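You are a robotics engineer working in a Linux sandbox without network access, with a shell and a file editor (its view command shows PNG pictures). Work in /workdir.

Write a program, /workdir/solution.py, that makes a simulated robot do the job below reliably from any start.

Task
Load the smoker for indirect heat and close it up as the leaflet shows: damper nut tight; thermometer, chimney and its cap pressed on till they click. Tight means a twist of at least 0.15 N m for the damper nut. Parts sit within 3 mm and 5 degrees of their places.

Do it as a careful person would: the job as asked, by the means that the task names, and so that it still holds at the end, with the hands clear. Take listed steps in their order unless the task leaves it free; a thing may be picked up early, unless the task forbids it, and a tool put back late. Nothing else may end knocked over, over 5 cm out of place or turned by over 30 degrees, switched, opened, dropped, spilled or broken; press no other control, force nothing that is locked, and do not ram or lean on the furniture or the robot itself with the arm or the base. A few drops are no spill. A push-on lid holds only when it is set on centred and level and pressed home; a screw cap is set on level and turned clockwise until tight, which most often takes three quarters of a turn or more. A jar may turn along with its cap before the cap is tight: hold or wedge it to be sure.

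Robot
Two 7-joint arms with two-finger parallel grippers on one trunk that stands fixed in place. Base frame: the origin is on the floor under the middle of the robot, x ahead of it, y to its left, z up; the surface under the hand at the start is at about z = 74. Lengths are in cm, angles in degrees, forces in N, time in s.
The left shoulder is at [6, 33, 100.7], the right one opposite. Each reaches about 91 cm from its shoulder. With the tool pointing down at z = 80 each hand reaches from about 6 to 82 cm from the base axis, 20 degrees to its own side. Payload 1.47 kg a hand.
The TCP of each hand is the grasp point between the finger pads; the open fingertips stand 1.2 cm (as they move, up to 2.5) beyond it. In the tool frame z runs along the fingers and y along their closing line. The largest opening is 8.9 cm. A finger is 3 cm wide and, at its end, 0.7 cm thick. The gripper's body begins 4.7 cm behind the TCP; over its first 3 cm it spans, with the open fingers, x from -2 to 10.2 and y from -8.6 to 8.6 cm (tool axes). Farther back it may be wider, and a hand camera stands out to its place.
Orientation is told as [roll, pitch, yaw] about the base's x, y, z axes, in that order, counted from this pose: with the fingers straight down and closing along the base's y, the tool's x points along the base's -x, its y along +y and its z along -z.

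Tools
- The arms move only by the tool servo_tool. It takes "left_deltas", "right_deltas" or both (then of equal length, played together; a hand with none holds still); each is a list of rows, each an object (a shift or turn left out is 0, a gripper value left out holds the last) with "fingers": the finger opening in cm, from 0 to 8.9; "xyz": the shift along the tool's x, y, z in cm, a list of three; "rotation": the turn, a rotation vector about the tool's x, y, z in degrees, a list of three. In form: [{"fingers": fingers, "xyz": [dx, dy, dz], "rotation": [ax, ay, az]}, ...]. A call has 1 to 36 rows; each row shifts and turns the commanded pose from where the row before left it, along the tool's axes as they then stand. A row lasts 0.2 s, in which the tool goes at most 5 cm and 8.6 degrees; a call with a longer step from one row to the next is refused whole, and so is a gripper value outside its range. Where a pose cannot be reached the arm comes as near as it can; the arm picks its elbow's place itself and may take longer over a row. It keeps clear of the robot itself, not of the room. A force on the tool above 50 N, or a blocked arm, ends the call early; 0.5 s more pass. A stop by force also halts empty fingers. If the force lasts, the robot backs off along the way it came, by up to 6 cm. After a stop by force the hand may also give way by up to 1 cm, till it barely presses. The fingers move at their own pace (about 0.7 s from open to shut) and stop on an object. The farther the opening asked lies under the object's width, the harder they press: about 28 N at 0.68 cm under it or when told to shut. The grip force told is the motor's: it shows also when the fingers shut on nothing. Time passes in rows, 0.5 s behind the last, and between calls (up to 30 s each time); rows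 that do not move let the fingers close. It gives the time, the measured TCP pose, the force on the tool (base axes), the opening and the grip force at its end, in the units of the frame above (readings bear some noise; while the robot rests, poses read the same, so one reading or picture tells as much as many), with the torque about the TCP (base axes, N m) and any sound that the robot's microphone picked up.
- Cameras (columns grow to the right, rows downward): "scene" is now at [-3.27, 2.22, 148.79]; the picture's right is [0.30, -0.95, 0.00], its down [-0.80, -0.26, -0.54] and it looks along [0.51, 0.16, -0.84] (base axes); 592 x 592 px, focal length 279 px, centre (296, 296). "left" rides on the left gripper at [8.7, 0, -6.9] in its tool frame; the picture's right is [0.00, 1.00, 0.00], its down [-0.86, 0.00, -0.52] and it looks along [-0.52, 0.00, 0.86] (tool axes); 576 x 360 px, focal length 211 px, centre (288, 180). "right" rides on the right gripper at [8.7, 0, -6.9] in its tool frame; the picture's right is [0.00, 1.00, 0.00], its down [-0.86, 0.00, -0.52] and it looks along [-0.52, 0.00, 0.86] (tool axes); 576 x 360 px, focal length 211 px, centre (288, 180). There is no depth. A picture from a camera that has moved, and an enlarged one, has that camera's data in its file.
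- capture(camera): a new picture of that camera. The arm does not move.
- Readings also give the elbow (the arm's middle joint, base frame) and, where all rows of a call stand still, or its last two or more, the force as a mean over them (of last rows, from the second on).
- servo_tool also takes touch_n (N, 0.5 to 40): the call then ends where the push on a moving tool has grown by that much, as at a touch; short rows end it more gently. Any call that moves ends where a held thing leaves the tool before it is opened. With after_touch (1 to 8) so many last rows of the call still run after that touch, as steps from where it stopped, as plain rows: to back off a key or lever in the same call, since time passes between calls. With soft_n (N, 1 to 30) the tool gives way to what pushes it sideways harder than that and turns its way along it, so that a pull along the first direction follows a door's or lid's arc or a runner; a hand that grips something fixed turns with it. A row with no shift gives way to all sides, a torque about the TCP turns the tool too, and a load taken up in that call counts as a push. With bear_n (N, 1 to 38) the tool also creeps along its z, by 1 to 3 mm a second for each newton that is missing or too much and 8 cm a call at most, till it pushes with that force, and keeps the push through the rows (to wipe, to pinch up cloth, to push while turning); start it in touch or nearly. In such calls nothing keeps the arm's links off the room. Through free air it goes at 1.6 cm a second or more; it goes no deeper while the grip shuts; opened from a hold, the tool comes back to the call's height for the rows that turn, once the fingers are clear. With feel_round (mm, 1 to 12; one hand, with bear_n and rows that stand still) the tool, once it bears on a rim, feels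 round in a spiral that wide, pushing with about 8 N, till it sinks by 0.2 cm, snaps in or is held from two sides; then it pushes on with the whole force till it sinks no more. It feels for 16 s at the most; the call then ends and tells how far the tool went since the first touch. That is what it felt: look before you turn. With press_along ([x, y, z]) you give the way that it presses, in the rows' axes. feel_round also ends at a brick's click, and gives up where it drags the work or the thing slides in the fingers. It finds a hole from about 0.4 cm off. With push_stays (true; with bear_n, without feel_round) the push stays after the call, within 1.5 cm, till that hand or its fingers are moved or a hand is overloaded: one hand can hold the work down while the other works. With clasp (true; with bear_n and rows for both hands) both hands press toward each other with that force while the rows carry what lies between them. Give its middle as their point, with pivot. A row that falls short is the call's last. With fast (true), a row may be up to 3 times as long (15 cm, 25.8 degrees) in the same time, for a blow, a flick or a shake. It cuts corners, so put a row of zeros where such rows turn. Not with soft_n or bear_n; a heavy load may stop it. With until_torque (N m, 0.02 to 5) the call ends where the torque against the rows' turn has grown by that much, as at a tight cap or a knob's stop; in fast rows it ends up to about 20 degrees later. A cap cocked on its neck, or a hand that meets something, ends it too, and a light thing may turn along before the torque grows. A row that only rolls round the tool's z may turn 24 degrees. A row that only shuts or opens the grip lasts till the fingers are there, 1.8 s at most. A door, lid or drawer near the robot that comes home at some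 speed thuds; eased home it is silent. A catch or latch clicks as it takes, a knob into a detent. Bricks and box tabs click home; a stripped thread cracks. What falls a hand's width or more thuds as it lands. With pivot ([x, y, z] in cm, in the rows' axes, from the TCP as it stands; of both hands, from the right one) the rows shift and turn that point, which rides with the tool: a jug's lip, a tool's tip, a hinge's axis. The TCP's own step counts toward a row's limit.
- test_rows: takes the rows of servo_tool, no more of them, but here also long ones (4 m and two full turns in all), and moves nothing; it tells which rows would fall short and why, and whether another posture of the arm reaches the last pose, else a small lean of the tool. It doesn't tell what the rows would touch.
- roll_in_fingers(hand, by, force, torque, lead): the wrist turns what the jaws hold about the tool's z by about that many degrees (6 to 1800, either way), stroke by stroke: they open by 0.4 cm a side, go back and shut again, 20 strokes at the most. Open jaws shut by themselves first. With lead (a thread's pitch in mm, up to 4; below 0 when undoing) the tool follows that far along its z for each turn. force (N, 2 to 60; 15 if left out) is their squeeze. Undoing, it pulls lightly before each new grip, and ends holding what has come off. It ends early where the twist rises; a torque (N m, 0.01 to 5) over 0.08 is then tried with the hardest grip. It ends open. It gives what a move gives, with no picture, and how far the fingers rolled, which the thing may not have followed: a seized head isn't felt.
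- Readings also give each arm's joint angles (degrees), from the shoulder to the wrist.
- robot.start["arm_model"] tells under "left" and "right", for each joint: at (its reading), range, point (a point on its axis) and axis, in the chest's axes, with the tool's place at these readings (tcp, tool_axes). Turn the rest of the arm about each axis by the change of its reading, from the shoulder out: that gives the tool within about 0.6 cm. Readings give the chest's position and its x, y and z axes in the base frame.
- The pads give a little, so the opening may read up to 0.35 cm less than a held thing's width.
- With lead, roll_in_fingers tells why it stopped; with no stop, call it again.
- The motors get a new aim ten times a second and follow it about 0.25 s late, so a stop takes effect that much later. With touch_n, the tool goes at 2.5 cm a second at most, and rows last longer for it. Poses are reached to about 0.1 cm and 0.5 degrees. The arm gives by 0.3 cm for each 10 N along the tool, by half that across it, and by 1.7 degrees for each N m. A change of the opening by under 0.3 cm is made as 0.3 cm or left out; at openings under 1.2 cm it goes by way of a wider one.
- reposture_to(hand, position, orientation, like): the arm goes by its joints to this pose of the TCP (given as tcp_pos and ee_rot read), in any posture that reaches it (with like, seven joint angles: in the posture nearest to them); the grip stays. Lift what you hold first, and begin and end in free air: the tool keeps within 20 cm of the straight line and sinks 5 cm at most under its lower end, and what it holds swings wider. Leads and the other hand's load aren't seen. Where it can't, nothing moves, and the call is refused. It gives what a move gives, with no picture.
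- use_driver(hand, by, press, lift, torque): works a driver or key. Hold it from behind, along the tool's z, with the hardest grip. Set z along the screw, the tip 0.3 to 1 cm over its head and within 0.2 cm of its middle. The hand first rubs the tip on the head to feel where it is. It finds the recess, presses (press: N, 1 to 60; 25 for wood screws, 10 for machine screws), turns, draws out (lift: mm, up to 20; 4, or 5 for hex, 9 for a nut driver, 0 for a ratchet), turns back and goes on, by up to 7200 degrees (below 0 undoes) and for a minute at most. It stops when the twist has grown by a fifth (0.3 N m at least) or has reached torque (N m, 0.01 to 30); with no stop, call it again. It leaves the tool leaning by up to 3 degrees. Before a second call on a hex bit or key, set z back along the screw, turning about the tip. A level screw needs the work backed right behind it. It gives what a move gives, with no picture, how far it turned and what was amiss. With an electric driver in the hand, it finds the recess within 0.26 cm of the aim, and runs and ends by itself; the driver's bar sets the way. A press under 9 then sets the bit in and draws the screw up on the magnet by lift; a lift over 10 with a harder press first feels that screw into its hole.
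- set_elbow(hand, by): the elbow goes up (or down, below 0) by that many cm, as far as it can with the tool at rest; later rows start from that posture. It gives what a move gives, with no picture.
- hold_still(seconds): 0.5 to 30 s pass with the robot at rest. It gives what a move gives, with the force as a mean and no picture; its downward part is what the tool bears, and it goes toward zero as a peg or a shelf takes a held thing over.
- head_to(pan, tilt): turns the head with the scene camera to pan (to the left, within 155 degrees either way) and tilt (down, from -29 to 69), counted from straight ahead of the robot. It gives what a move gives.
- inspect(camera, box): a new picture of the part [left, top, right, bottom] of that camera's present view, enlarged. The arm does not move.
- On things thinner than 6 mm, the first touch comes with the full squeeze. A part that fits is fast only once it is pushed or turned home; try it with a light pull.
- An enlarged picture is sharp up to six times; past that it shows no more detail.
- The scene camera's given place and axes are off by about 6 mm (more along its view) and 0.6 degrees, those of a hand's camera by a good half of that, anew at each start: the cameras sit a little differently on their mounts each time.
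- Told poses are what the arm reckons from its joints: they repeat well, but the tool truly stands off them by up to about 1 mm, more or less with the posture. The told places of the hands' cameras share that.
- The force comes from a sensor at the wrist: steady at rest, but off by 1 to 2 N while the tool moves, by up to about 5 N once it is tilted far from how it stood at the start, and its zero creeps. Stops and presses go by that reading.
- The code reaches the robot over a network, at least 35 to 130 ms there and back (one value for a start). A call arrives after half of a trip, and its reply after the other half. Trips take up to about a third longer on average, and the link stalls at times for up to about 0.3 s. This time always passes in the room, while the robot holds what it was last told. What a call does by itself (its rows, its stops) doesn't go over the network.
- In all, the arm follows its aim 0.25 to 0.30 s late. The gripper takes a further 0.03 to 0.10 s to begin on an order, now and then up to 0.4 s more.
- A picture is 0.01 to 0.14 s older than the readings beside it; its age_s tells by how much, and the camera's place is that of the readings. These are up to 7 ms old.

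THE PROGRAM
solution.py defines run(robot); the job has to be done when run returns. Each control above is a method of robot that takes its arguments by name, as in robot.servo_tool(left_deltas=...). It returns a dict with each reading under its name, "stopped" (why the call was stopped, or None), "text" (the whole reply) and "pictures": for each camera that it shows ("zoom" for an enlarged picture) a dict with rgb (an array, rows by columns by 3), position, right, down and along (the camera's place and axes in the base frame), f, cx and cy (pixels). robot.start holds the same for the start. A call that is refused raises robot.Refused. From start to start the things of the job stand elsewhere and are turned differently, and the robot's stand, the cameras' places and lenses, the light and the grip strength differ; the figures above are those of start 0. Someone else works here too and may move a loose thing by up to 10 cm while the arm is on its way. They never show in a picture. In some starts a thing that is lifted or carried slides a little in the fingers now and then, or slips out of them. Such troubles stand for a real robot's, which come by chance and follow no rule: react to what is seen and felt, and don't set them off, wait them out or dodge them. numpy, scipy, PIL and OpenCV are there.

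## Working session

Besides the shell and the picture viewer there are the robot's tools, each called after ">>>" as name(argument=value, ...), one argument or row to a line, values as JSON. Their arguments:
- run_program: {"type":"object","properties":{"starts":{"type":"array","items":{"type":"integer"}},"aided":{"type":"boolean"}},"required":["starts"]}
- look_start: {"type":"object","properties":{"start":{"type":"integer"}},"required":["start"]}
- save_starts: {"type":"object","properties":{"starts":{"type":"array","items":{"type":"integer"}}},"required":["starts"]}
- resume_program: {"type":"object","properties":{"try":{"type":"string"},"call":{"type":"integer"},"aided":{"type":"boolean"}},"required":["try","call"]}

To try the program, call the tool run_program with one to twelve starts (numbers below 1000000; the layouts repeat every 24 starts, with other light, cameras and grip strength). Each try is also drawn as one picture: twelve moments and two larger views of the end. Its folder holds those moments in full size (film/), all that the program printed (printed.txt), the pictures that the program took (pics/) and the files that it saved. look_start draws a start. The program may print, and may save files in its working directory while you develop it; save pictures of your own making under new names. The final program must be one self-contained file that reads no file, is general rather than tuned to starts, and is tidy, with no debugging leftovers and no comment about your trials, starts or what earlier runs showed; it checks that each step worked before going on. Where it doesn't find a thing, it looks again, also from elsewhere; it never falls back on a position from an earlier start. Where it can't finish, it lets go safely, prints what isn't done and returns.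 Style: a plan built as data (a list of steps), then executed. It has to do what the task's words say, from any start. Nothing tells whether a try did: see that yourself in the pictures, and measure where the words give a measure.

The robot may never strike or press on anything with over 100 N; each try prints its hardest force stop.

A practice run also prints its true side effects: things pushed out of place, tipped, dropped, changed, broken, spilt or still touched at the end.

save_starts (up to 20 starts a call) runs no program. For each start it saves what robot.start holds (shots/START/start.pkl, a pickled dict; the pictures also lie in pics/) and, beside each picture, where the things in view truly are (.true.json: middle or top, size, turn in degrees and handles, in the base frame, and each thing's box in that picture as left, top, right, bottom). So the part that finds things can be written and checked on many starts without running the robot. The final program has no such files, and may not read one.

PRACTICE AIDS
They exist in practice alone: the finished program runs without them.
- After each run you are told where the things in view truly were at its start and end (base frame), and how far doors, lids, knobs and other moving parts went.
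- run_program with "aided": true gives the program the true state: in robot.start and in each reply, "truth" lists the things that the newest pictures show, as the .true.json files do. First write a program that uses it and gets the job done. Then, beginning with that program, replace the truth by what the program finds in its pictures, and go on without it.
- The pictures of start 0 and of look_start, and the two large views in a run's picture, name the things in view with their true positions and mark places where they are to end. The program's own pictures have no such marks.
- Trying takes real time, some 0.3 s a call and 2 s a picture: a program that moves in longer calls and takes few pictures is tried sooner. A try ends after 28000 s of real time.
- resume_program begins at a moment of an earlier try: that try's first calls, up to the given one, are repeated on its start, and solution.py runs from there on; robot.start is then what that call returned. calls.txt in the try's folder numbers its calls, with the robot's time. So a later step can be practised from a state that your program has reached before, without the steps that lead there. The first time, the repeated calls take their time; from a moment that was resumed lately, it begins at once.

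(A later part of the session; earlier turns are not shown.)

```bash
cd /workdir; wc -l src/*.py; cat src/80_job.py
```

```text
    28 src/00_head.py
   206 src/10_geometry.py
   268 src/20_models.py
   527 src/30_vision.py
   231 src/40_arm.py
   262 src/50_planning.py
   267 src/60_scene.py
   454 src/70_handling.py
   405 src/80_job.py
  2648 total
# --------------------------------------------------------------------------------------------- job

ATTEMPTS = 8
TOLERANCE = np.array([0.3, 5])    # how far and by what angle a part may be off its place


class Job:
    """Works through a plan. A step is taken again if it suffers a setback, or if its part has left its place."""

    def __init__(self, robot, plan):
        self.plan = plan
        self.scene = Scene(robot, [FIREBOX, BOARD] + [step.part for step in plan if isinstance(step, Put)])
        self.handler = Handler(self.scene)
        self.done = {}            # the thing that each finished step has dealt with
        self.tries = Counter()

    @property
    def left(self):
        return [step for step in self.plan if step not in self.done]

    def work(self):
        while self.left and self.tries[self.left[0]] < ATTEMPTS:
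            self.attempt(self.left[0])
            self.done = {step: part for step, part in self.done.items() if not part or part.base}

    def attempt(self, step):
        self.tries[step] += 1
        try:
            self.empty_hands()
            if self.tries[step] % 3 == 0:
                self.scene.survey()
            self.done[step] = step.perform(self)
            if self.tries.pop(step) > 1 and not self.the(LID).base:
                self.review()
        except Exception as setback:
            print(f"Trying to {step}: {setback}.")

    def review(self):
        """Looks whether a setback has left some other part out of its place."""
        scene, views = self.scene, self.scene.look_round(self.the(FIREBOX).middle, 15, 3)
        for step, part in self.done.items():
            if isinstance(step, Put) and not part.fast and scene.shows(views, part):
                part.views = ()
                if not scene.refit(part, views, IN_PLACE, gain=0.15) and not step.fit.entry:
                    scene.look_for(part)
                elif not step.sits_well(self, part, 1.2 if part.kind is BRIQUETTE else 0.9):
                    part.base = None

    def empty_hands(self):
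        for arm in self.scene.arms:
            if arm.load:
                self.handler.lay_down(arm)

    def retire(self):
        """Lets go of whatever is held and takes the hands clear."""
        with suppress(Setback):
            self.empty_hands()
        for arm in self.scene.arms:
            with suppress(Setback):
                self.scene.park(arm)

    def the(self, kind):
        return self.scene.find([thing for thing in self.scene.inventory if thing.kind is kind])[0]

    def loose(self, kind):
        return self.scene.find([thing for thing in self.scene.inventory if thing.kind is kind and not thing.base])

    def next_up(self, kind):
        """The loose parts of a kind that may be taken: not those that lie at a place, and strays in the firebox first."""
        puts, parts = [step for step in self.left if isinstance(step, Put) and step.part is kind], self.loose(kind)
        parts = [part for part in parts if not any(put.accepts(self, part) for put in puts)] or parts
        return [part for part in parts if part.middle[2] > TABLE + 3 and lies_over(part.middle, self.the(FIREBOX))] or parts

    def make_room(self, cost):
        """Draws the firebox, if it is open, to where a cost is clearly less. Tells whether it did."""
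        return not self.the(LID).base and self.handler.make_room(self.the(FIREBOX), cost)

    def reopen(self):
        """Takes the lid off again, so that what has got behind the smoker can be fetched."""
        if self.the(LID).base and self.handler.stage(self.the(LID)):
            self.done = {step: part for step, part in self.done.items() if not isinstance(step, (Fetch, PushBack))}


class Survey:
    def __str__(self):
        return "find the parts"

    def perform(self, job):
        for _ in range(3):
            if job.scene.things != job.scene.inventory:
                job.scene.survey()


@dataclass(frozen=True, eq=False)
class Put:
    part: Kind
    onto: Kind
    place: tuple                  # of the part's origin, in the frame of what it goes onto
    fit: Fit = Fit()

    def __str__(self):
        return f"put the {self.part.name} in its place"

    def goal(self, job):
        return job.the(self.onto).pose @ frame(*self.place)

    def goals(self, job):
        """The goal, and the poses in which the part may be let go over it when the fingers find no room."""
        goal, pivot, angle = self.goal(job), frame(*self.part.shape.middle), self.part.may_tip
        leans = [turn(**{axis: sign * angle}) for axis, sign in product("xy", BOTH) if angle]
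        return [goal] + [goal @ pivot @ lean @ inverse(pivot) for lean in leans]

    def perform(self, job):
        scene, base = job.scene, job.the(self.onto)
        if job.tries[self] > 1 or not base.views:
            scene.examine(base)
        for part in job.loose(self.part):
            if self.accepts(job, part):
                return self.verify(job, part, scene.look_round(part.middle, self.part.shape.radius + 2, 1))
        transfer = self.prepare(job)
        arm, part, clicks = transfer.arm, transfer.part, scene.clicks
        with job.handler.holding(transfer):
            Landing(job.handler, transfer, base, self.fit).land()
            job.handler.let_go(arm)
        part.fast, part.sided = self.fit.pin and scene.clicks > clicks, False
        return self.verify(job, part, [arm.look_at(part)])

    def prepare(self, job):
        """A transfer of a part to the place. If there is no good one, the firebox or the part is shifted first."""
        handler = job.handler
        for _ in range(5):
            parts = job.next_up(self.part)
            if self.part not in (BRIQUETTE, STICK) or job.tries[self] > 1:
                job.scene.examine(parts[0])
            transfer = handler.choose(parts, self.goals(job), self.fit.max_tilt)
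            part = transfer.part if transfer else parts[0]
            tight = not transfer or transfer.cost > TIGHT and self.part is not BRIQUETTE
            if tight and job.make_room(lambda: self.access(job, part)):
                continue
            if (not transfer or handler.mishaps(transfer)) and (self.stage(job, part) or handler.extricate(part)):
                continue
            if transfer:
                return transfer
            break
        if job.tries[self] > 1 and handler.access(part) > TIGHT:
            job.reopen()
        raise Setback(f"there is no way to grip the {self.part.name}")

    def access(self, job, part):
        """What it costs to get at a part and at its place; more if no one grip will do for both."""
        handler, goals, max_tilt = job.handler, self.goals(job), self.fit.max_tilt
        return (handler.access(part) + min(handler.access(part, goal, max_tilt) for goal in goals)
                + TIGHT * (not handler.options([part], goals, max_tilt)))

    def stage(self, job, part):
        """Moves a part to where it lies handy for its place. Tells whether there was a way."""
        goals, others = self.goals(job), job.scene.besides(part)
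        return job.handler.stage(part, lambda trial: transfers(job.scene.arms, trial, goals, [*others, trial], self.fit.max_tilt))

    def seat(self, job, part):
        return nearest_turn(part.kind, self.goal(job), part.pose)

    def offset(self, job, part):
        """How far and by what angle a part is off its place."""
        seat = self.seat(job, part)
        return np.array([length(apply(seat, part.kind.shape.middle) - part.middle), gap(seat, part.pose)[1]])

    def sits_well(self, job, part, share=1.0):
        """Whether a part lies within a share of the tolerance of its place."""
        return np.all(self.offset(job, part) <= share * TOLERANCE)

    def accepts(self, job, part):
        """Whether a part lies so near its place that there is no use in setting it in again."""
        share = 2.5 if part.kind in (BRIQUETTE, BASKET, PAN) else np.interp(job.tries[self], (2, 3, 4), (0.75, 1, 2.5))
        return not part.sided and self.sits_well(job, part, share)

    def measure(self, job, part, views):
        """Finds out how a part lies that has been left in its place, from more sides if there is a doubt."""
        scene, seat = job.scene, self.seat(job, part)
        level = slide(seat, part.pose, part.kind.shape.middle) @ seat
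        scene.relocate(part, nearest_turn(part.kind, level, self.goal(job)))
        part.views = ()
        scene.refit(part, views, IN_PLACE, 0.5, gain=0 if part.kind.may_drop else 0.1)
        if part.kind is BRIQUETTE or part.support < SURE or not self.sits_well(job, part, 0.6):
            loose = part.stack[1:]
            views += scene.look_round(part.middle, part.kind.shape.radius + 2, 2, [11] * (len(loose) > 1))
            for thing in loose:
                thing.views = ()
                scene.refit(thing, views, IN_PLACE, 0.6)
            if not scene.refit(part, views, ANY_WAY, gain=0.1):
                scene.look_for(part)
                raise Setback(f"the {part.kind.name} is not in its place")
        print(f"The {part.kind.name} is {{:.2f}} cm and {{:.1f}} degrees off its place.".format(*self.offset(job, part)))

    def verify(self, job, part, views):
        """Makes sure that a part sits in its place. A briquette is slid there; another part has to be set in again."""
        part.base = job.the(self.onto)
        try:
            self.measure(job, part, views)
            for share in (0.6, 0.7, 0.8, 0.9, 1, 1):
                if part.kind is BRIQUETTE and not self.sits_well(job, part, share):
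                    with suppress(OutOfReach):
                        self.measure(job, part, [job.handler.drag(part, self.seat(job, part)).look_at(part)])
            if not (part.fast or self.accepts(job, part)):
                raise Setback(f"the {part.kind.name} is off its place")
        except Setback:
            part.base = None
            raise
        return part


@dataclass(frozen=True, eq=False)
class Centre:
    """Slides a part that has some play to the middle of its place."""
    put: Put

    def __str__(self):
        return f"centre the {self.put.part.name}"

    def perform(self, job):
        part = job.the(self.put.part)
        for share in (0.6, 0.7, 0.8):
            if not self.put.sits_well(job, part, share):
                motion = slide(part.pose, self.put.seat(job, part), part.kind.shape.middle)
                with suppress(OutOfReach):
                    job.handler.shove(part, part.kind.holds[0], motion)
        if not self.put.sits_well(job, part) and job.tries[self] < 3:
            raise Setback(f"the {part.kind.name} is off its place")
        return part


@dataclass(frozen=True, eq=False)
class Fetch:
    """Moves a part out from behind the smoker while that is open, if the lid would bar the way to it."""
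    part: Kind
    lid: Put

    def __str__(self):
        return f"bring the {self.part.name} within reach"

    def barred(self, job, part):
        scene, box = job.scene, job.the(FIREBOX)
        with scene.supposing(box, job.handler.berth(box)), scene.supposing(job.the(LID), self.lid.goal(job)):
            return not part.base and job.handler.access(part) > TIGHT

    def perform(self, job):
        part = job.the(self.part)
        if self.barred(job, part):
            job.scene.examine(part)
            job.make_room(lambda: job.handler.access(part))
        if self.barred(job, part) and not job.handler.stage(part) and job.handler.extricate(part):
            job.handler.stage(part)
        if self.barred(job, part) and job.tries[self] < 3:
            raise Setback("it still lies behind the smoker")


class PushBack:
    """Slides the firebox back toward where it stood, if it has been drawn far from there."""

    def __str__(self):
        return "push the firebox back"

    def perform(self, job):
        box = job.the(FIREBOX)
        for near in (0.5, 0.6, 0.7):
            if gap(box.pose, job.handler.berth(box))[0] < near:
                return None
            job.handler.slide_firebox(box, job.handler.berth(box))
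        raise Setback("it does not slide")


@dataclass(frozen=True, eq=False)
class Tighten:
    part: Kind
    torque: float                 # N m
    lead: float                   # mm

    def __str__(self):
        return f"tighten the {self.part.name}"

    def perform(self, job):
        nut = job.the(self.part)
        upright = self.part.holds[0]._replace(depths=(0.3,), pitches=(0,))
        arm = job.handler.grip_in_place(nut, upright, lambda arm, poses: np.abs(arm.heading(poses)[1] - 130) / 40)
        try:
            arm.servo([{"rotation": [0, 0, 10]}] * 9 + [{}], bear_n=4)
            for _ in range(4):
                reply = arm.call("roll_in_fingers", hand=arm.name, by=1080, force=15, torque=self.torque, lead=self.lead)
                if "torque asked for" in str(reply["stopped"]):
                    return nut
        finally:
            nut.base.views = ()
            job.handler.let_go(arm)
        raise Setback(f"the {self.part.name} does not get tight")


@dataclass(frozen=True, eq=False)
class TryOn:
    """Tells a tube's like ends apart: the catch in the one that belongs on top keeps the cap from going right in."""
    part: Kind
    cap: Put
    deepest: float                # how far the cap goes into that end

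    def __str__(self):
        return f"stand the {self.part.name} the right way up"

    def perform(self, job):
        tube, transfer, clicks = job.the(self.part), self.cap.prepare(job), job.scene.clicks
        with job.handler.holding(transfer):
            Landing(job.handler, transfer, tube.base, self.cap.fit).land()
            if job.scene.clicks > clicks:
                transfer.part.fast = True
                job.handler.let_go(transfer.arm)
                return tube
            depth = self.gauge(transfer.arm)
            job.handler.put_back(transfer)
        print(f"The {self.cap.part.name} goes {depth:.2f} cm into the {self.part.name}.")
        if depth > self.deepest:
            tube.pose, tube.base, tube.sided = tube.pose @ self.part.flips[1], None, True
            raise Setback("it is upside down")
        return tube

    def gauge(self, arm):
        """Sets the cap in hand by turns on the rim and into the tube, till the heights repeat. Returns their difference."""
        inside, heights = arm.pose, [arm.pose[2, 3]]
        on_rim = raised(min((inside @ frame(y=1.8 * side) for side in BOTH), key=lambda pose: pose[0, 3]), self.deepest)
        for spot in [on_rim, inside] * 3:
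            arm.move(raised(arm.pose, on_rim[2, 3] + 0.8 - arm.pose[2, 3]), step=0.7)
            arm.align(raised(spot, arm.pose[2, 3] - spot[2, 3]))
            if not arm.feel_to(raised(spot, -0.6), 2.5, 0.08):
                break
            heights.append(arm.pose[2, 3])
            if len(heights) > 2 and abs(heights[-1] - heights[-3]) < 0.035:
                depth = abs(heights[-2] - (heights[-1] + heights[-3]) / 2)
                if abs(depth - self.deepest) < 0.2:
                    return depth
        raise Setback(f"the {self.cap.part.name} does not sit steadily on it")


@dataclass(frozen=True, eq=False)
class Press:
    part: Kind

    def __str__(self):
        return f"press the {self.part.name} home"

    def perform(self, job):
        part = job.the(self.part)
        if not part.fast:
            clicks, part.base.views = job.scene.clicks, ()
            topmost = max((thing for thing in job.scene.things if length((thing.middle - part.middle)[:2]) < 1),
                          key=lambda thing: thing.middle[2])
            with job.handler.touching(topmost, topmost.kind.straddle) as arm:
                for force in (16, 26, 36):
                    if job.scene.clicks == clicks:
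                        arm.bear_down(force)
            if job.scene.clicks == clicks:
                raise Setback(f"the {self.part.name} did not click")
            part.fast = True
        return part


CELLS = ((-2.62, 5.03), (-2.62, -5.03), (-2.62, 0), (2.62, 0), (2.62, 5.03), (2.62, -5.03))
DEEP = Fit(6.9, slack=1.5)
SET_BASKET = Put(BASKET, FIREBOX, (-7.2, 0, 2.9), DEEP)
SET_PAN = Put(PAN, FIREBOX, (7.2, 0, 2.9), DEEP)
CLOSE_UP = Put(LID, FIREBOX, (0, 0, 11.5), Fit(0.8))
SET_CAP = Put(CAP, LID, (8.8, 4, 6.2 + PIPE_LENGTH - 0.96), Fit(1.0, pin=True))
PLAN = [
    Survey(),
    SET_BASKET,
    Centre(SET_BASKET),
    *(Put(BRIQUETTE, BASKET, (x, y, 0.4), Fit(1.7)) for x, y in CELLS),
    Centre(SET_BASKET),
    *(Put(STICK, BASKET, (x, 0, 3.2)) for x in (-2.62, 2.62)),
    SET_PAN,
    Centre(SET_PAN),
    Put(BAFFLE, FIREBOX, (0, 0, 2.9), DEEP),
    Put(CUP, FIREBOX, (16.33, 0, 4.25), Fit(2.35, detour=(0.5, 0))),
    Put(GRATE, FIREBOX, (0, 0, 9.8), Fit(2.5)),
    Put(MEAT, FIREBOX, (7.2, 0, 10.27)),
    *(Fetch(part, CLOSE_UP) for part in (DAMPER, NUT, THERMOMETER, PIPE, CAP)),
    PushBack(),
    CLOSE_UP,
    Put(DAMPER, LID, (-7.5, 0, 6.2), Fit(2.1, pin=True)),
    Put(NUT, LID, (-7.5, 0, 7.45), Fit(0.85, pin=True)),
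    Tighten(NUT, torque=0.22, lead=1),
    Put(THERMOMETER, LID, (6.6, -4.2, 7), Fit(1.2, pin=True)),
    Press(THERMOMETER),
    Put(PIPE, LID, (8.8, 4, 6.2), Fit(1.3, pin=True, max_tilt=50)),
    TryOn(PIPE, SET_CAP, deepest=0.83),
    Press(PIPE),
    SET_CAP,
    Press(CAP),
]


def run(robot):
    job = Job(robot, PLAN)
    try:
        job.work()
    finally:
        job.retire()
        for task in dict.fromkeys(map(str, job.left)):
            print(f"Not done: {task}.")
```

```bash
cd /workdir; cat src/70_handling.py
```

```text
# ---------------------------------------------------------------------------------------- handling

IN_HAND, SLID = (0.4, 0.05, 0.5, 1, 8, 1), (1, 0.2, 1, 4, 25, 4)
IN_PLACE = (0.4, 0.4, 0.001, 0.01, 0.01, 4)
NUDGES = [(0, 0), (0, 0.14), (0, -0.14), (0.22, 0), (-0.22, 0), (0, 0.28), (0, -0.28),
          *product((0.25, -0.25), (0.2, -0.2)), (0, 0.07), (0, -0.07)]
NO_ACCESS = 20                    # the cost of getting at a part where there is no way to
TOUCH_ONLY = 11                   # the least cost of getting at one that can be touched but not gripped
TIGHT = 7                         # the cost from which a way is worth easing
LEEWAY = 4                        # how far the firebox may be left from where it stood


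class OutOfReach(Setback):
    """Neither hand has a way to a part."""


class Handler:
    """Takes the things of a scene from place to place."""

    def __init__(self, scene):
        self.scene = scene
        self.failed = []          # the tool's poses in the grips that have come to nothing
        self.lane = []            # the firebox at the places between which it is slid, to be kept clear

    # Planning.

    def mishaps(self, transfer):
        """How often a grip like the transfer's has come to nothing."""
        pick = transfer.ends[0]
        return sum(length((pick - pose)[:3, 3]) < 0.7 and np.abs(np.sum(pick * pose, axis=0)[:3]).min() > 0.975
                   for pose in self.failed)

    def options(self, parts, goals, max_tilt):
        scene = self.scene
        found = [way for part in parts for way in transfers(scene.arms, part, goals, scene.things, max_tilt)]
        return sorted(found, key=lambda way: way.cost + 0.3 * scene.parked(way.arm) + 4 * self.mishaps(way))

    def choose(self, parts, goals, max_tilt):
        """The best transfer of one of the parts to one of the goals that an arm can follow, or None."""
        scene, refused = self.scene, []
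        for transfer in self.options(parts, goals, max_tilt):
            arm, part, (pick, place) = transfer.arm, transfer.part, transfer.ends
            if any(arm is other and max(gap(pick, a) + gap(place, b)) < 14 for other, a, b in refused):
                continue
            scene.make_way(arm)
            above_pick, above_place = (scene.hover_over(arm, pose, 7, transfer.opening) for pose in (pick, place))
            there = route(arm, scene.relief(), arm.pose, above_pick, min(arm.opening, transfer.opening))
            onward = there and route(arm, scene.relief(part), above_pick, above_place, transfer.hold.width,
                                     apply(inverse(transfer.carry), part.kind.shape.surface))
            if onward and arm.can_follow([*there, pick]) and arm.can_follow([*there, *onward, place]):
                return transfer
            refused.append((arm, pick, place))
            if len(refused) == 20:
                break
        return None

    def access(self, part, goal=None, max_tilt=MAX_TILT):
        """What the easiest grip costs that an arm has a way to: on a part where it lies, or else at a goal."""
        scene, kind, pose, ways, refused = self.scene, part.kind, part.pose if goal is None else goal, [], []
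        site = Site(scene.arms, scene.things, part, apply(pose, kind.shape.middle))

        def offer(tools, costs, opening):
            ways.extend((costs[a, i], scene.arms[a], tools[i], opening) for a, i in np.argwhere(costs < NO_ACCESS))

        for hold in kind.holds:
            tools = all_round(kind, pose, grips_of(hold)[0])
            costs, _ = site.pick_costs(tools, hold.width) if goal is None else site.place_costs(tools, hold.width, max_tilt)
            offer(tools, costs, hold.width + 1.2)
        if not ways and goal is None:
            tools = all_round(kind, pose, touches_of(kind, 0)[0])
            offer(tools, TOUCH_ONLY + site.touch_costs(tools, 0), 0)
        for cost, arm, tool, opening in sorted(ways, key=lambda way: way[0])[:150]:
            if len(refused) < 8 and not any(arm is other and gap(tool, tried)[1] < 14 for other, tried in refused):
                if route(arm, site.coarse, PARKED[arm.name], scene.hover_over(arm, tool, 7, opening), opening):
                    return cost
                refused.append((arm, tool))
        return NO_ACCESS

    def free_spots(self, part):
        """Free places on the bench that lie well apart, those in easy reach of both arms first."""
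        bench, relief = self.scene.bench, Relief(self.scene.besides(part) + self.lane)
        radius = length((part.kind.shape.corners - part.kind.shape.middle)[:, :2]).max()
        spots = np.array([bench.pose @ frame(x, y) for x, y in product(range(-30, 18, 2), range(-46, 47, 2))
                          if abs(x) + min(radius, 11) < 29 and abs(y) + min(radius, 11) < 45])
        room = np.vstack([circle(r, 0.1) for r in np.arange(0.5, radius + 2)])
        spots = spots[relief.lift(spots, room, 1) <= 0]
        costs = length(spots[:, :2, 3] - (40, 0)) + 3 * relief.lift(spots, circle(radius + 5, 0), 2)
        chosen = []
        for spot in spots[np.argsort(costs)]:
            if all(gap(spot, other)[0] > 9 for other in chosen):
                chosen.append(spot)
        return chosen

    def stage(self, part, suits=bool):
        """Moves a part to a free place, to lie there in a way that suits. Tells whether there was a way.

        A round part that lies on its head may be let go on its side, whether that suits or not.
        """
        kind, rests = part.kind, [(rest, suits) for rest in part.kind.rests]
        if kind.fold == 0 and len(kind.flips) == 1 and tilt_of(part.pose) > 100:
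            rests += [(raised(lying(kind.shape, tilt), drop), bool) for tilt, drop in ((85, 0.3), (90, 1.2))]
        for spot, (rest, will_do) in product(self.free_spots(part)[:6], rests):
            yaws = (0,) if kind.fold == 0 and not tilt_of(rest) else range(0, 360 // (kind.fold or 1), 45)
            poses = [spot @ frame(yaw=yaw) @ rest for yaw in yaws]
            if self.options([part], poses, MAX_TILT):
                poses = [pose for pose in poses if will_do(replace(part, pose=pose))]
                transfer = poses and self.choose([part], poses, MAX_TILT)
                if transfer:
                    with self.holding(transfer):
                        self.set_aside(transfer)
                    return True
        return False

    def extricate(self, part):
        """Drags a part that is hemmed in to where it can be gripped. Tells whether there was a way."""
        scene, relief, places = self.scene, Relief(self.scene.besides(part), part.middle), []
        for distance in (1.5, 3, 4.5, 6) if TOUCH_ONLY <= self.access(part) < NO_ACCESS else ():
            for way in ways_from(part.pose, distance, range(0, 360, 45)):
                if relief.lift(way, part.kind.shape.surface, 0).max() < 0.25:
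                    with scene.supposing(part, way[-1]):
                        cost = self.access(part)
                    places += [(cost + distance / 2, way[-1])] * int(cost < TOUCH_ONLY)
        for _, place in sorted(places, key=lambda place: place[0]):
            with suppress(OutOfReach):
                self.drag(part, place)
                part.views = ()
                scene.examine(part)
                return True
        return False

    def make_room(self, box, cost):
        """Draws the firebox toward the robot if that makes some cost clearly less. Tells whether it did.

        What lies in its way is moved first.
        """
        scene, best, least = self.scene, None, cost() - 1.5
        reliefs = {thing: Relief([scene.bench, thing]) for thing in scene.things[1:] if box not in thing.stack}
        footprint = box.kind.shape.surface * (1, 1, 0) + (0, 0, 0.1)
        for distance in LEEWAY * np.arange(1, 5):
            for rank, way in enumerate(ways_from(box.pose, distance, (180, 160, 200))):
                obstacles = [thing for thing, relief in reliefs.items() if relief.lift(way, footprint, 0.5).max() > 0]
                goal, price = way[-1], distance / 4 + bool(rank) + 2 * len(obstacles)
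                if (price < least and all(thing.kind.holds for thing in obstacles)
                        and apply(inverse(scene.bench.pose) @ goal, footprint)[:, 0].min() > -30):
                    with scene.supposing(box, goal):
                        total = cost() + price
                    best, least = ((goal, obstacles), total) if total < least else (best, least)
        if best is None:
            return False
        goal, obstacles = best
        self.lane += [Thing(FIREBOX, box.pose), Thing(FIREBOX, goal)]
        if not all(self.stage(thing) for thing in obstacles):
            return False
        self.slide_firebox(box, goal)
        return True

    def berth(self, box):
        """The nearest pose in which the firebox may be left."""
        away = (box.pose - (self.lane or [box])[0].pose)[:2, 3]
        return frame(*unit(away) * min(LEEWAY - length(away), 0)) @ box.pose

    # Carrying.

    @contextmanager
    def holding(self, transfer):
        """Picks the part up. After a setback it is put back, or looked for if it has left the fingers."""
        arm, part = transfer.arm, transfer.part
        riders = {thing: inverse(part.pose) @ thing.pose for thing in self.scene.things if part in thing.stack[:-1]}
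        try:
            self.pick(transfer)
            yield
        except Setback as setback:
            if not isinstance(setback, Lost):
                self.failed.append(transfer.ends[0])
            if arm.load and arm.grips():
                with suppress(Setback):
                    self.put_back(transfer)
            if arm.load:
                self.lay_down(arm)
                self.scene.look_for(part)
                self.scene.find([part])
            raise
        finally:
            for rider, seat in riders.items():
                rider.pose, rider.views = part.pose @ seat, ()

    def pick(self, transfer):
        scene, arm, part, hold = self.scene, transfer.arm, transfer.part, transfer.hold
        scene.go(arm, scene.hover_over(arm, part.pose @ transfer.grip, 7, transfer.opening), transfer.opening)
        for height in (HEAD_ROOM, 0):
            if not scene.refit(part, [arm.look_at(part)], reach=0.6):
                self.back_off(arm, part, "is not where it was")
            scene.relocate(part, nearest_turn(part.kind, part.pose, transfer.origin))
            target = raised(part.pose @ transfer.grip, height)
            arm.align(raised(target, arm.pose[2, 3] - target[2, 3]), 0.12)
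            if arm.blocked_from(target):
                self.back_off(arm, part, "is hemmed in")
        arm.align(target, 0.12)
        arm.set_fingers(hold.width - hold.squeeze)
        if not arm.grips() or abs(arm.opening - hold.width) > 0.4:
            arm.set_fingers(transfer.opening)
            self.back_off(arm, part, "was not gripped as it should be")
        slack = (inverse(arm.pose) @ part.pose - inverse(transfer.grip))[:3, 3]
        arm.take(part, frame(slack[0], 0, slack[2]) @ inverse(transfer.carry))
        if np.allclose(transfer.grip, transfer.carry):
            part.trace = trace_of(part, arm.look_at(part), scene.things)
        arm.move(raised(arm.pose, 1), step=0.5)
        arm.move(scene.hover_over(arm, raised(arm.pose, -1), 4), step=1.5)
        self.check_load(arm, arm.look_at(part))

    def back_off(self, arm, part, reason):
        arm.move(self.scene.hover_over(arm, arm.pose, 4), step=2)
        self.scene.look_for(part)
        raise Setback(f"the {part.kind.name} {reason}")

    def check_load(self, arm, view):
        """Finds out whether the part has slid in the fingers, and how far."""
        part, others = arm.load, self.scene.besides(arm.load)
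        outline = apply(part.pose, part.kind.shape.outline(apply(inverse(part.pose), view.eye))[0])
        if part.kind.small and hidden_by(others, outline, view.eye).any():
            return
        before = support_of(part, visible_edges(part, [view], others))
        for trace, spread, reach in ((part.trace, IN_HAND, 0.9), (None, SLID, 1.8)):
            trial = Thing(part.kind, part.pose, trace=trace)
            fit([trial], [view], others, spread, reach, view.tool[:3, :3])
            if trial.support > max(before + CLEARLY, SURE):
                arm.take(part, inverse(view.tool) @ nearest_turn(part.kind, trial.pose, part.pose))
            if max(trial.support, before) > SURE:
                break
        part.trace = trace_of(part, view, others)

    def let_go(self, arm):
        if arm.load:
            arm.release()
        arm.set_fingers(release_opening(arm.opening))
        arm.move(raised(arm.pose, 2), step=0.7)
        arm.move(self.scene.hover_over(arm, raised(arm.pose, -2), 8), step=2)

    def lay_down(self, arm):
        """Lowers what is still in the fingers onto whatever lies below, and lets go."""
        if arm.grips():
            with suppress(Lost):
                arm.feel_to(raised(arm.pose, TABLE - apply(arm.pose, arm.load_points)[:, 2].min()), 3)
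        self.let_go(arm)

    def put_back(self, transfer):
        """Takes the part in hand back to where it lay."""
        arm, under = transfer.arm, (transfer.goal - transfer.part.pose)[2, 3]
        arm.move(self.scene.hover_over(arm, arm.pose, max(under + 8, 3)), step=1.5)
        self.set_aside(transfer._replace(goal=transfer.origin, drop=0), insist=True)

    def set_aside(self, transfer, insist=False):
        """Sets the part in hand down at the transfer's goal, as a loose thing."""
        arm, part = transfer.arm, transfer.part
        landing = Landing(self, transfer, self.scene.bench, Fit(), insist)
        landing.bring()
        if not landing.lower(landing.drop or -0.5) and landing.height > landing.drop + 1.5 and not insist:
            raise Setback(f"something is in the way of the {part.kind.name}")
        self.let_go(arm)
        part.pose = nearest_turn(part.kind, transfer.goal, part.pose) if part.kind.fold else transfer.goal
        if not self.scene.refit(part, [arm.look_at(part)]):
            self.scene.look_for(part)

    # Working on a part where it is.

    def reach(self, part, grips, costs, opening, price=lambda arm, poses: 0):
        """Brings an arm to just over the handiest of some tool poses in a part's frame."""
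        scene = self.scene
        poses = all_round(part.kind, part.pose, grips)
        totals = Site(scene.arms, scene.things, part, part.middle).touch_costs(poses, opening)
        totals += [np.repeat(costs, len(part.kind.symmetries)) + price(arm, poses) + 0.3 * arm.effort(poses).clip(0, 4)
                   for arm in scene.arms]
        for which, index in zip(*np.unravel_index(np.argsort(totals, axis=None)[:12], totals.shape)):
            arm, pose = scene.arms[which], poses[index]
            with suppress(Setback):
                if np.isfinite(totals[which, index]):
                    scene.go(arm, scene.hover_over(arm, pose, 6, opening + 0.1), opening, then=[pose])
                    arm.move(raised(pose, 1.8), step=2)
                    arm.align(raised(pose, 1.8))
                    return arm, pose
        raise OutOfReach(f"no hand can get at the {part.kind.name}")

    def grip_in_place(self, part, hold, price=lambda arm, poses: 0):
        grips, _, costs = grips_of(hold)
        arm, pose = self.reach(part, grips, costs, hold.width + 1.2, price)
        if arm.blocked_from(pose):
            self.let_go(arm)
            raise Setback(f"the fingers do not get round the {part.kind.name}")
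        arm.set_fingers(hold.width - hold.squeeze)
        if not arm.grips():
            self.let_go(arm)
            raise Setback(f"the fingers missed the {part.kind.name}")
        return arm

    @contextmanager
    def touching(self, part, opening, price=lambda arm, poses: 0):
        """Sets the fingertips of an arm on top of a part."""
        arm, pose = self.reach(part, *touches_of(part.kind, opening), opening, price)
        try:
            if not arm.feel_to(raised(pose, -1), 2.5, 0.2):
                raise Setback(f"the fingertips missed the {part.kind.name}")
            yield arm
        finally:
            arm.rise(1.2)
            arm.move(self.scene.hover_over(arm, arm.pose, 5), step=2)

    def onward(self, part, motion, opening):
        """A price for the tool's poses on a part, by how hard they get when the part makes a motion."""
        def price(arm, poses):
            total, shift = 0, apply(motion, part.middle) - part.middle
            for share in (0.5, 1) if length(shift) > 1 else ():
                with self.scene.supposing(part, frame(*share * shift) @ part.pose):
                    site = Site([arm], self.scene.things, part, poses[0, :3, 3])
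                total += site.touch_costs(frame(*share * shift) @ poses, opening)[0]
            return total
        return price

    def drag(self, part, goal):
        """Slides a part a little way with the fingertips on its top. Returns the arm that did it."""
        motion = slide(part.pose, goal, part.kind.shape.middle)
        beyond = frame(*0.07 * unit(apply(motion, part.middle) - part.middle))
        for opening in (2.5, 0) if abs(yaw_of(motion)) > 3 else (0,):
            with suppress(OutOfReach), self.touching(part, opening, self.onward(part, motion, 0)) as arm:
                arm.rub_to(beyond @ motion @ arm.pose, 3)
                self.scene.relocate(part, goal)
                return arm
        raise OutOfReach(f"no fingertip can get at the {part.kind.name}")

    def shove(self, part, hold, motion):
        """Grips a part where it stands and slides it, with all that is in it."""
        arm = self.grip_in_place(part, hold, self.onward(part, motion, hold.width + 1.2))
        try:
            self.scene.relocate(part, arm.haul(motion) @ part.pose)
        finally:
            part.views = ()
            self.let_go(arm)
        self.scene.examine(part)

    def slide_firebox(self, box, goal):
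        """Slides the open firebox by its rim: by the side that leads if it can, as it tends to jam when it is pushed."""
        rims = [Hold(((*point, 12.28),), 0.85, 1, (1.5,), LEANS[:3], spins=(spin, spin + 180))
                for point, spin in (((13.62, 0), 90), ((-13.62, 0), 90), ((0, 9.12), 0), ((0, -9.12), 0))]
        rims.sort(key=lambda rim: unit(np.array(rim.points[0][:2])) @ (inverse(box.pose) @ goal)[:2, 3])
        try:
            self.shove(box, rims[-1], goal @ inverse(box.pose))
        except OutOfReach:
            self.shove(box, rims[0], goal @ inverse(box.pose))


class Fit(NamedTuple):
    """How a part goes into its place."""
    entry: float = 0              # the height over its place from which it has to fit in
    pin: bool = False             # whether it goes onto a pin or into a hole
    max_tilt: float = 35          # of the tool
    detour: tuple = (0, 0)        # how far aside it comes down to its entry
    slack: float = 0.3            # the height over its place under which nothing else can stop it


class Landing:
    """A carried part's way to its place."""

    def __init__(self, handler, transfer, base, fit, insist=False):
        self.handler, self.transfer, self.base, self.fit, self.insist = handler, transfer, base, fit, insist
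        self.scene, self.arm, self.part, self.drop = handler.scene, transfer.arm, transfer.part, transfer.drop
        self.seat, self.planned = inverse(base.pose) @ transfer.goal, inverse(transfer.carry)

    def tool(self, height=0.0, aside=(0, 0)):
        """The tool's pose when the part is at a height over its place, and aside from it along the base's axes."""
        goal = self.base.pose @ frame(*aside) @ self.seat
        if self.part.kind.fold == 0:
            goal = nearest_turn(self.part.kind, goal, goal @ self.transfer.carry @ self.arm.load_pose)
        return raised(goal @ inverse(self.arm.load_pose), height)

    @property
    def height(self):
        """How high the part is over its place."""
        return self.arm.pose[2, 3] - self.tool()[2, 3]

    def allow_for_slide(self):
        """Makes sure that the hand still has room at the place after the part has slid in it."""
        distance, angle = gap(self.planned, self.arm.load_pose)
        if distance > 0.25 or angle > 3:
            site = Site([self.arm], self.scene.things, self.part, self.tool()[:3, 3])
            costs, drops = site.place_costs(self.tool()[None], self.transfer.hold.width, self.fit.max_tilt + 20)
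            if np.isfinite(costs.min()):
                self.drop, self.planned = drops[0], self.arm.load_pose
            elif self.insist:
                self.arm.take(self.part, inverse(self.transfer.carry))
            else:
                raise Setback(f"the {self.part.kind.name} has slid too far in the fingers")

    def bring(self):
        """Carries the part to just over its place."""
        scene, arm, detour = self.scene, self.arm, self.fit.detour
        self.allow_for_slide()
        lowest = self.tool(self.drop, detour)
        above = scene.hover_over(arm, lowest, max(scene.relief().lift(lowest[None], arm.load_points, 1)[0] + 1.5, 5))
        scene.go(arm, above)
        self.sight()
        arm.align(self.tool(self.height, detour))

    def sight(self):
        """Looks at the part in hand and at what it goes onto, in one view."""
        scene, part = self.scene, self.part
        near = np.vstack([apply(part.pose, part.kind.shape.hull), part.middle + block(-6, 6, -6, 6, -5, -5)])
        view = self.arm.look(near if part.kind.small else None)
        self.handler.check_load(self.arm, view)
        self.allow_for_slide()
        shown = [thing for thing in self.base.stack if thing is not scene.bench and scene.shows([view], thing)]
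        if shown and max(support_of(thing, visible_edges(thing, [view], scene.things)) for thing in shown) < 0.12:
            raise Setback(f"the {self.base.kind.name} is not where it was")

    def lower(self, height, aside=(0, 0), step=0.16):
        """Lowers the part to a height over its place, or till it touches. Tells whether it got there."""
        self.arm.align(self.tool(self.height, aside))
        if self.height > height:
            self.arm.feel_to(self.tool(height, aside), 3, step)
        return self.height < (height + 0.3 if height > 0 else self.fit.slack)

    def land(self):
        """Brings the part down till it rests. Where it catches on an edge, the way in is felt for."""
        arm, entry = self.arm, self.fit.entry
        self.bring()
        last_look = max(entry + 0.7, self.drop)
        if self.height > last_look + 1 and self.lower(last_look, self.fit.detour, 0.4):
            self.sight()
        for nudge in [(0, 0)] * 3 if self.fit.pin else NUDGES:
            if self.lower(self.drop or -0.3, nudge):
                return
            if self.height > max(entry, self.drop) + 0.9:
                break
            if (self.fit.pin or self.height < entry - 1) and self.feel_in():
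                return
            arm.move(raised(arm.pose, max(entry + 0.7 - self.height, 0) if self.fit.pin else 0.6), step=0.6)
            self.sight()
        raise Setback(f"the {self.part.kind.name} does not go down")

    def sink(self, force):
        """Pushes the part on down with some more force. Tells whether it gave way."""
        height = self.height
        self.arm.feel_to(raised(self.arm.pose, min((self.drop or -0.3) - height, -0.1)), force, 0.16)
        return self.height < height - 0.3

    def feel_in(self):
        """Feels round for the way in, unless the part only rubs. Tells whether it got down."""
        down = self.drop + self.fit.slack
        for _ in range(0 if self.fit.pin else 4):
            if not self.sink(4) or self.height < down:
                break
        if self.height > down:
            self.arm.bear_down(6, feel_round=4)
            if self.height < self.fit.entry - 0.3:
                self.sink(3)
        return self.height < down
```

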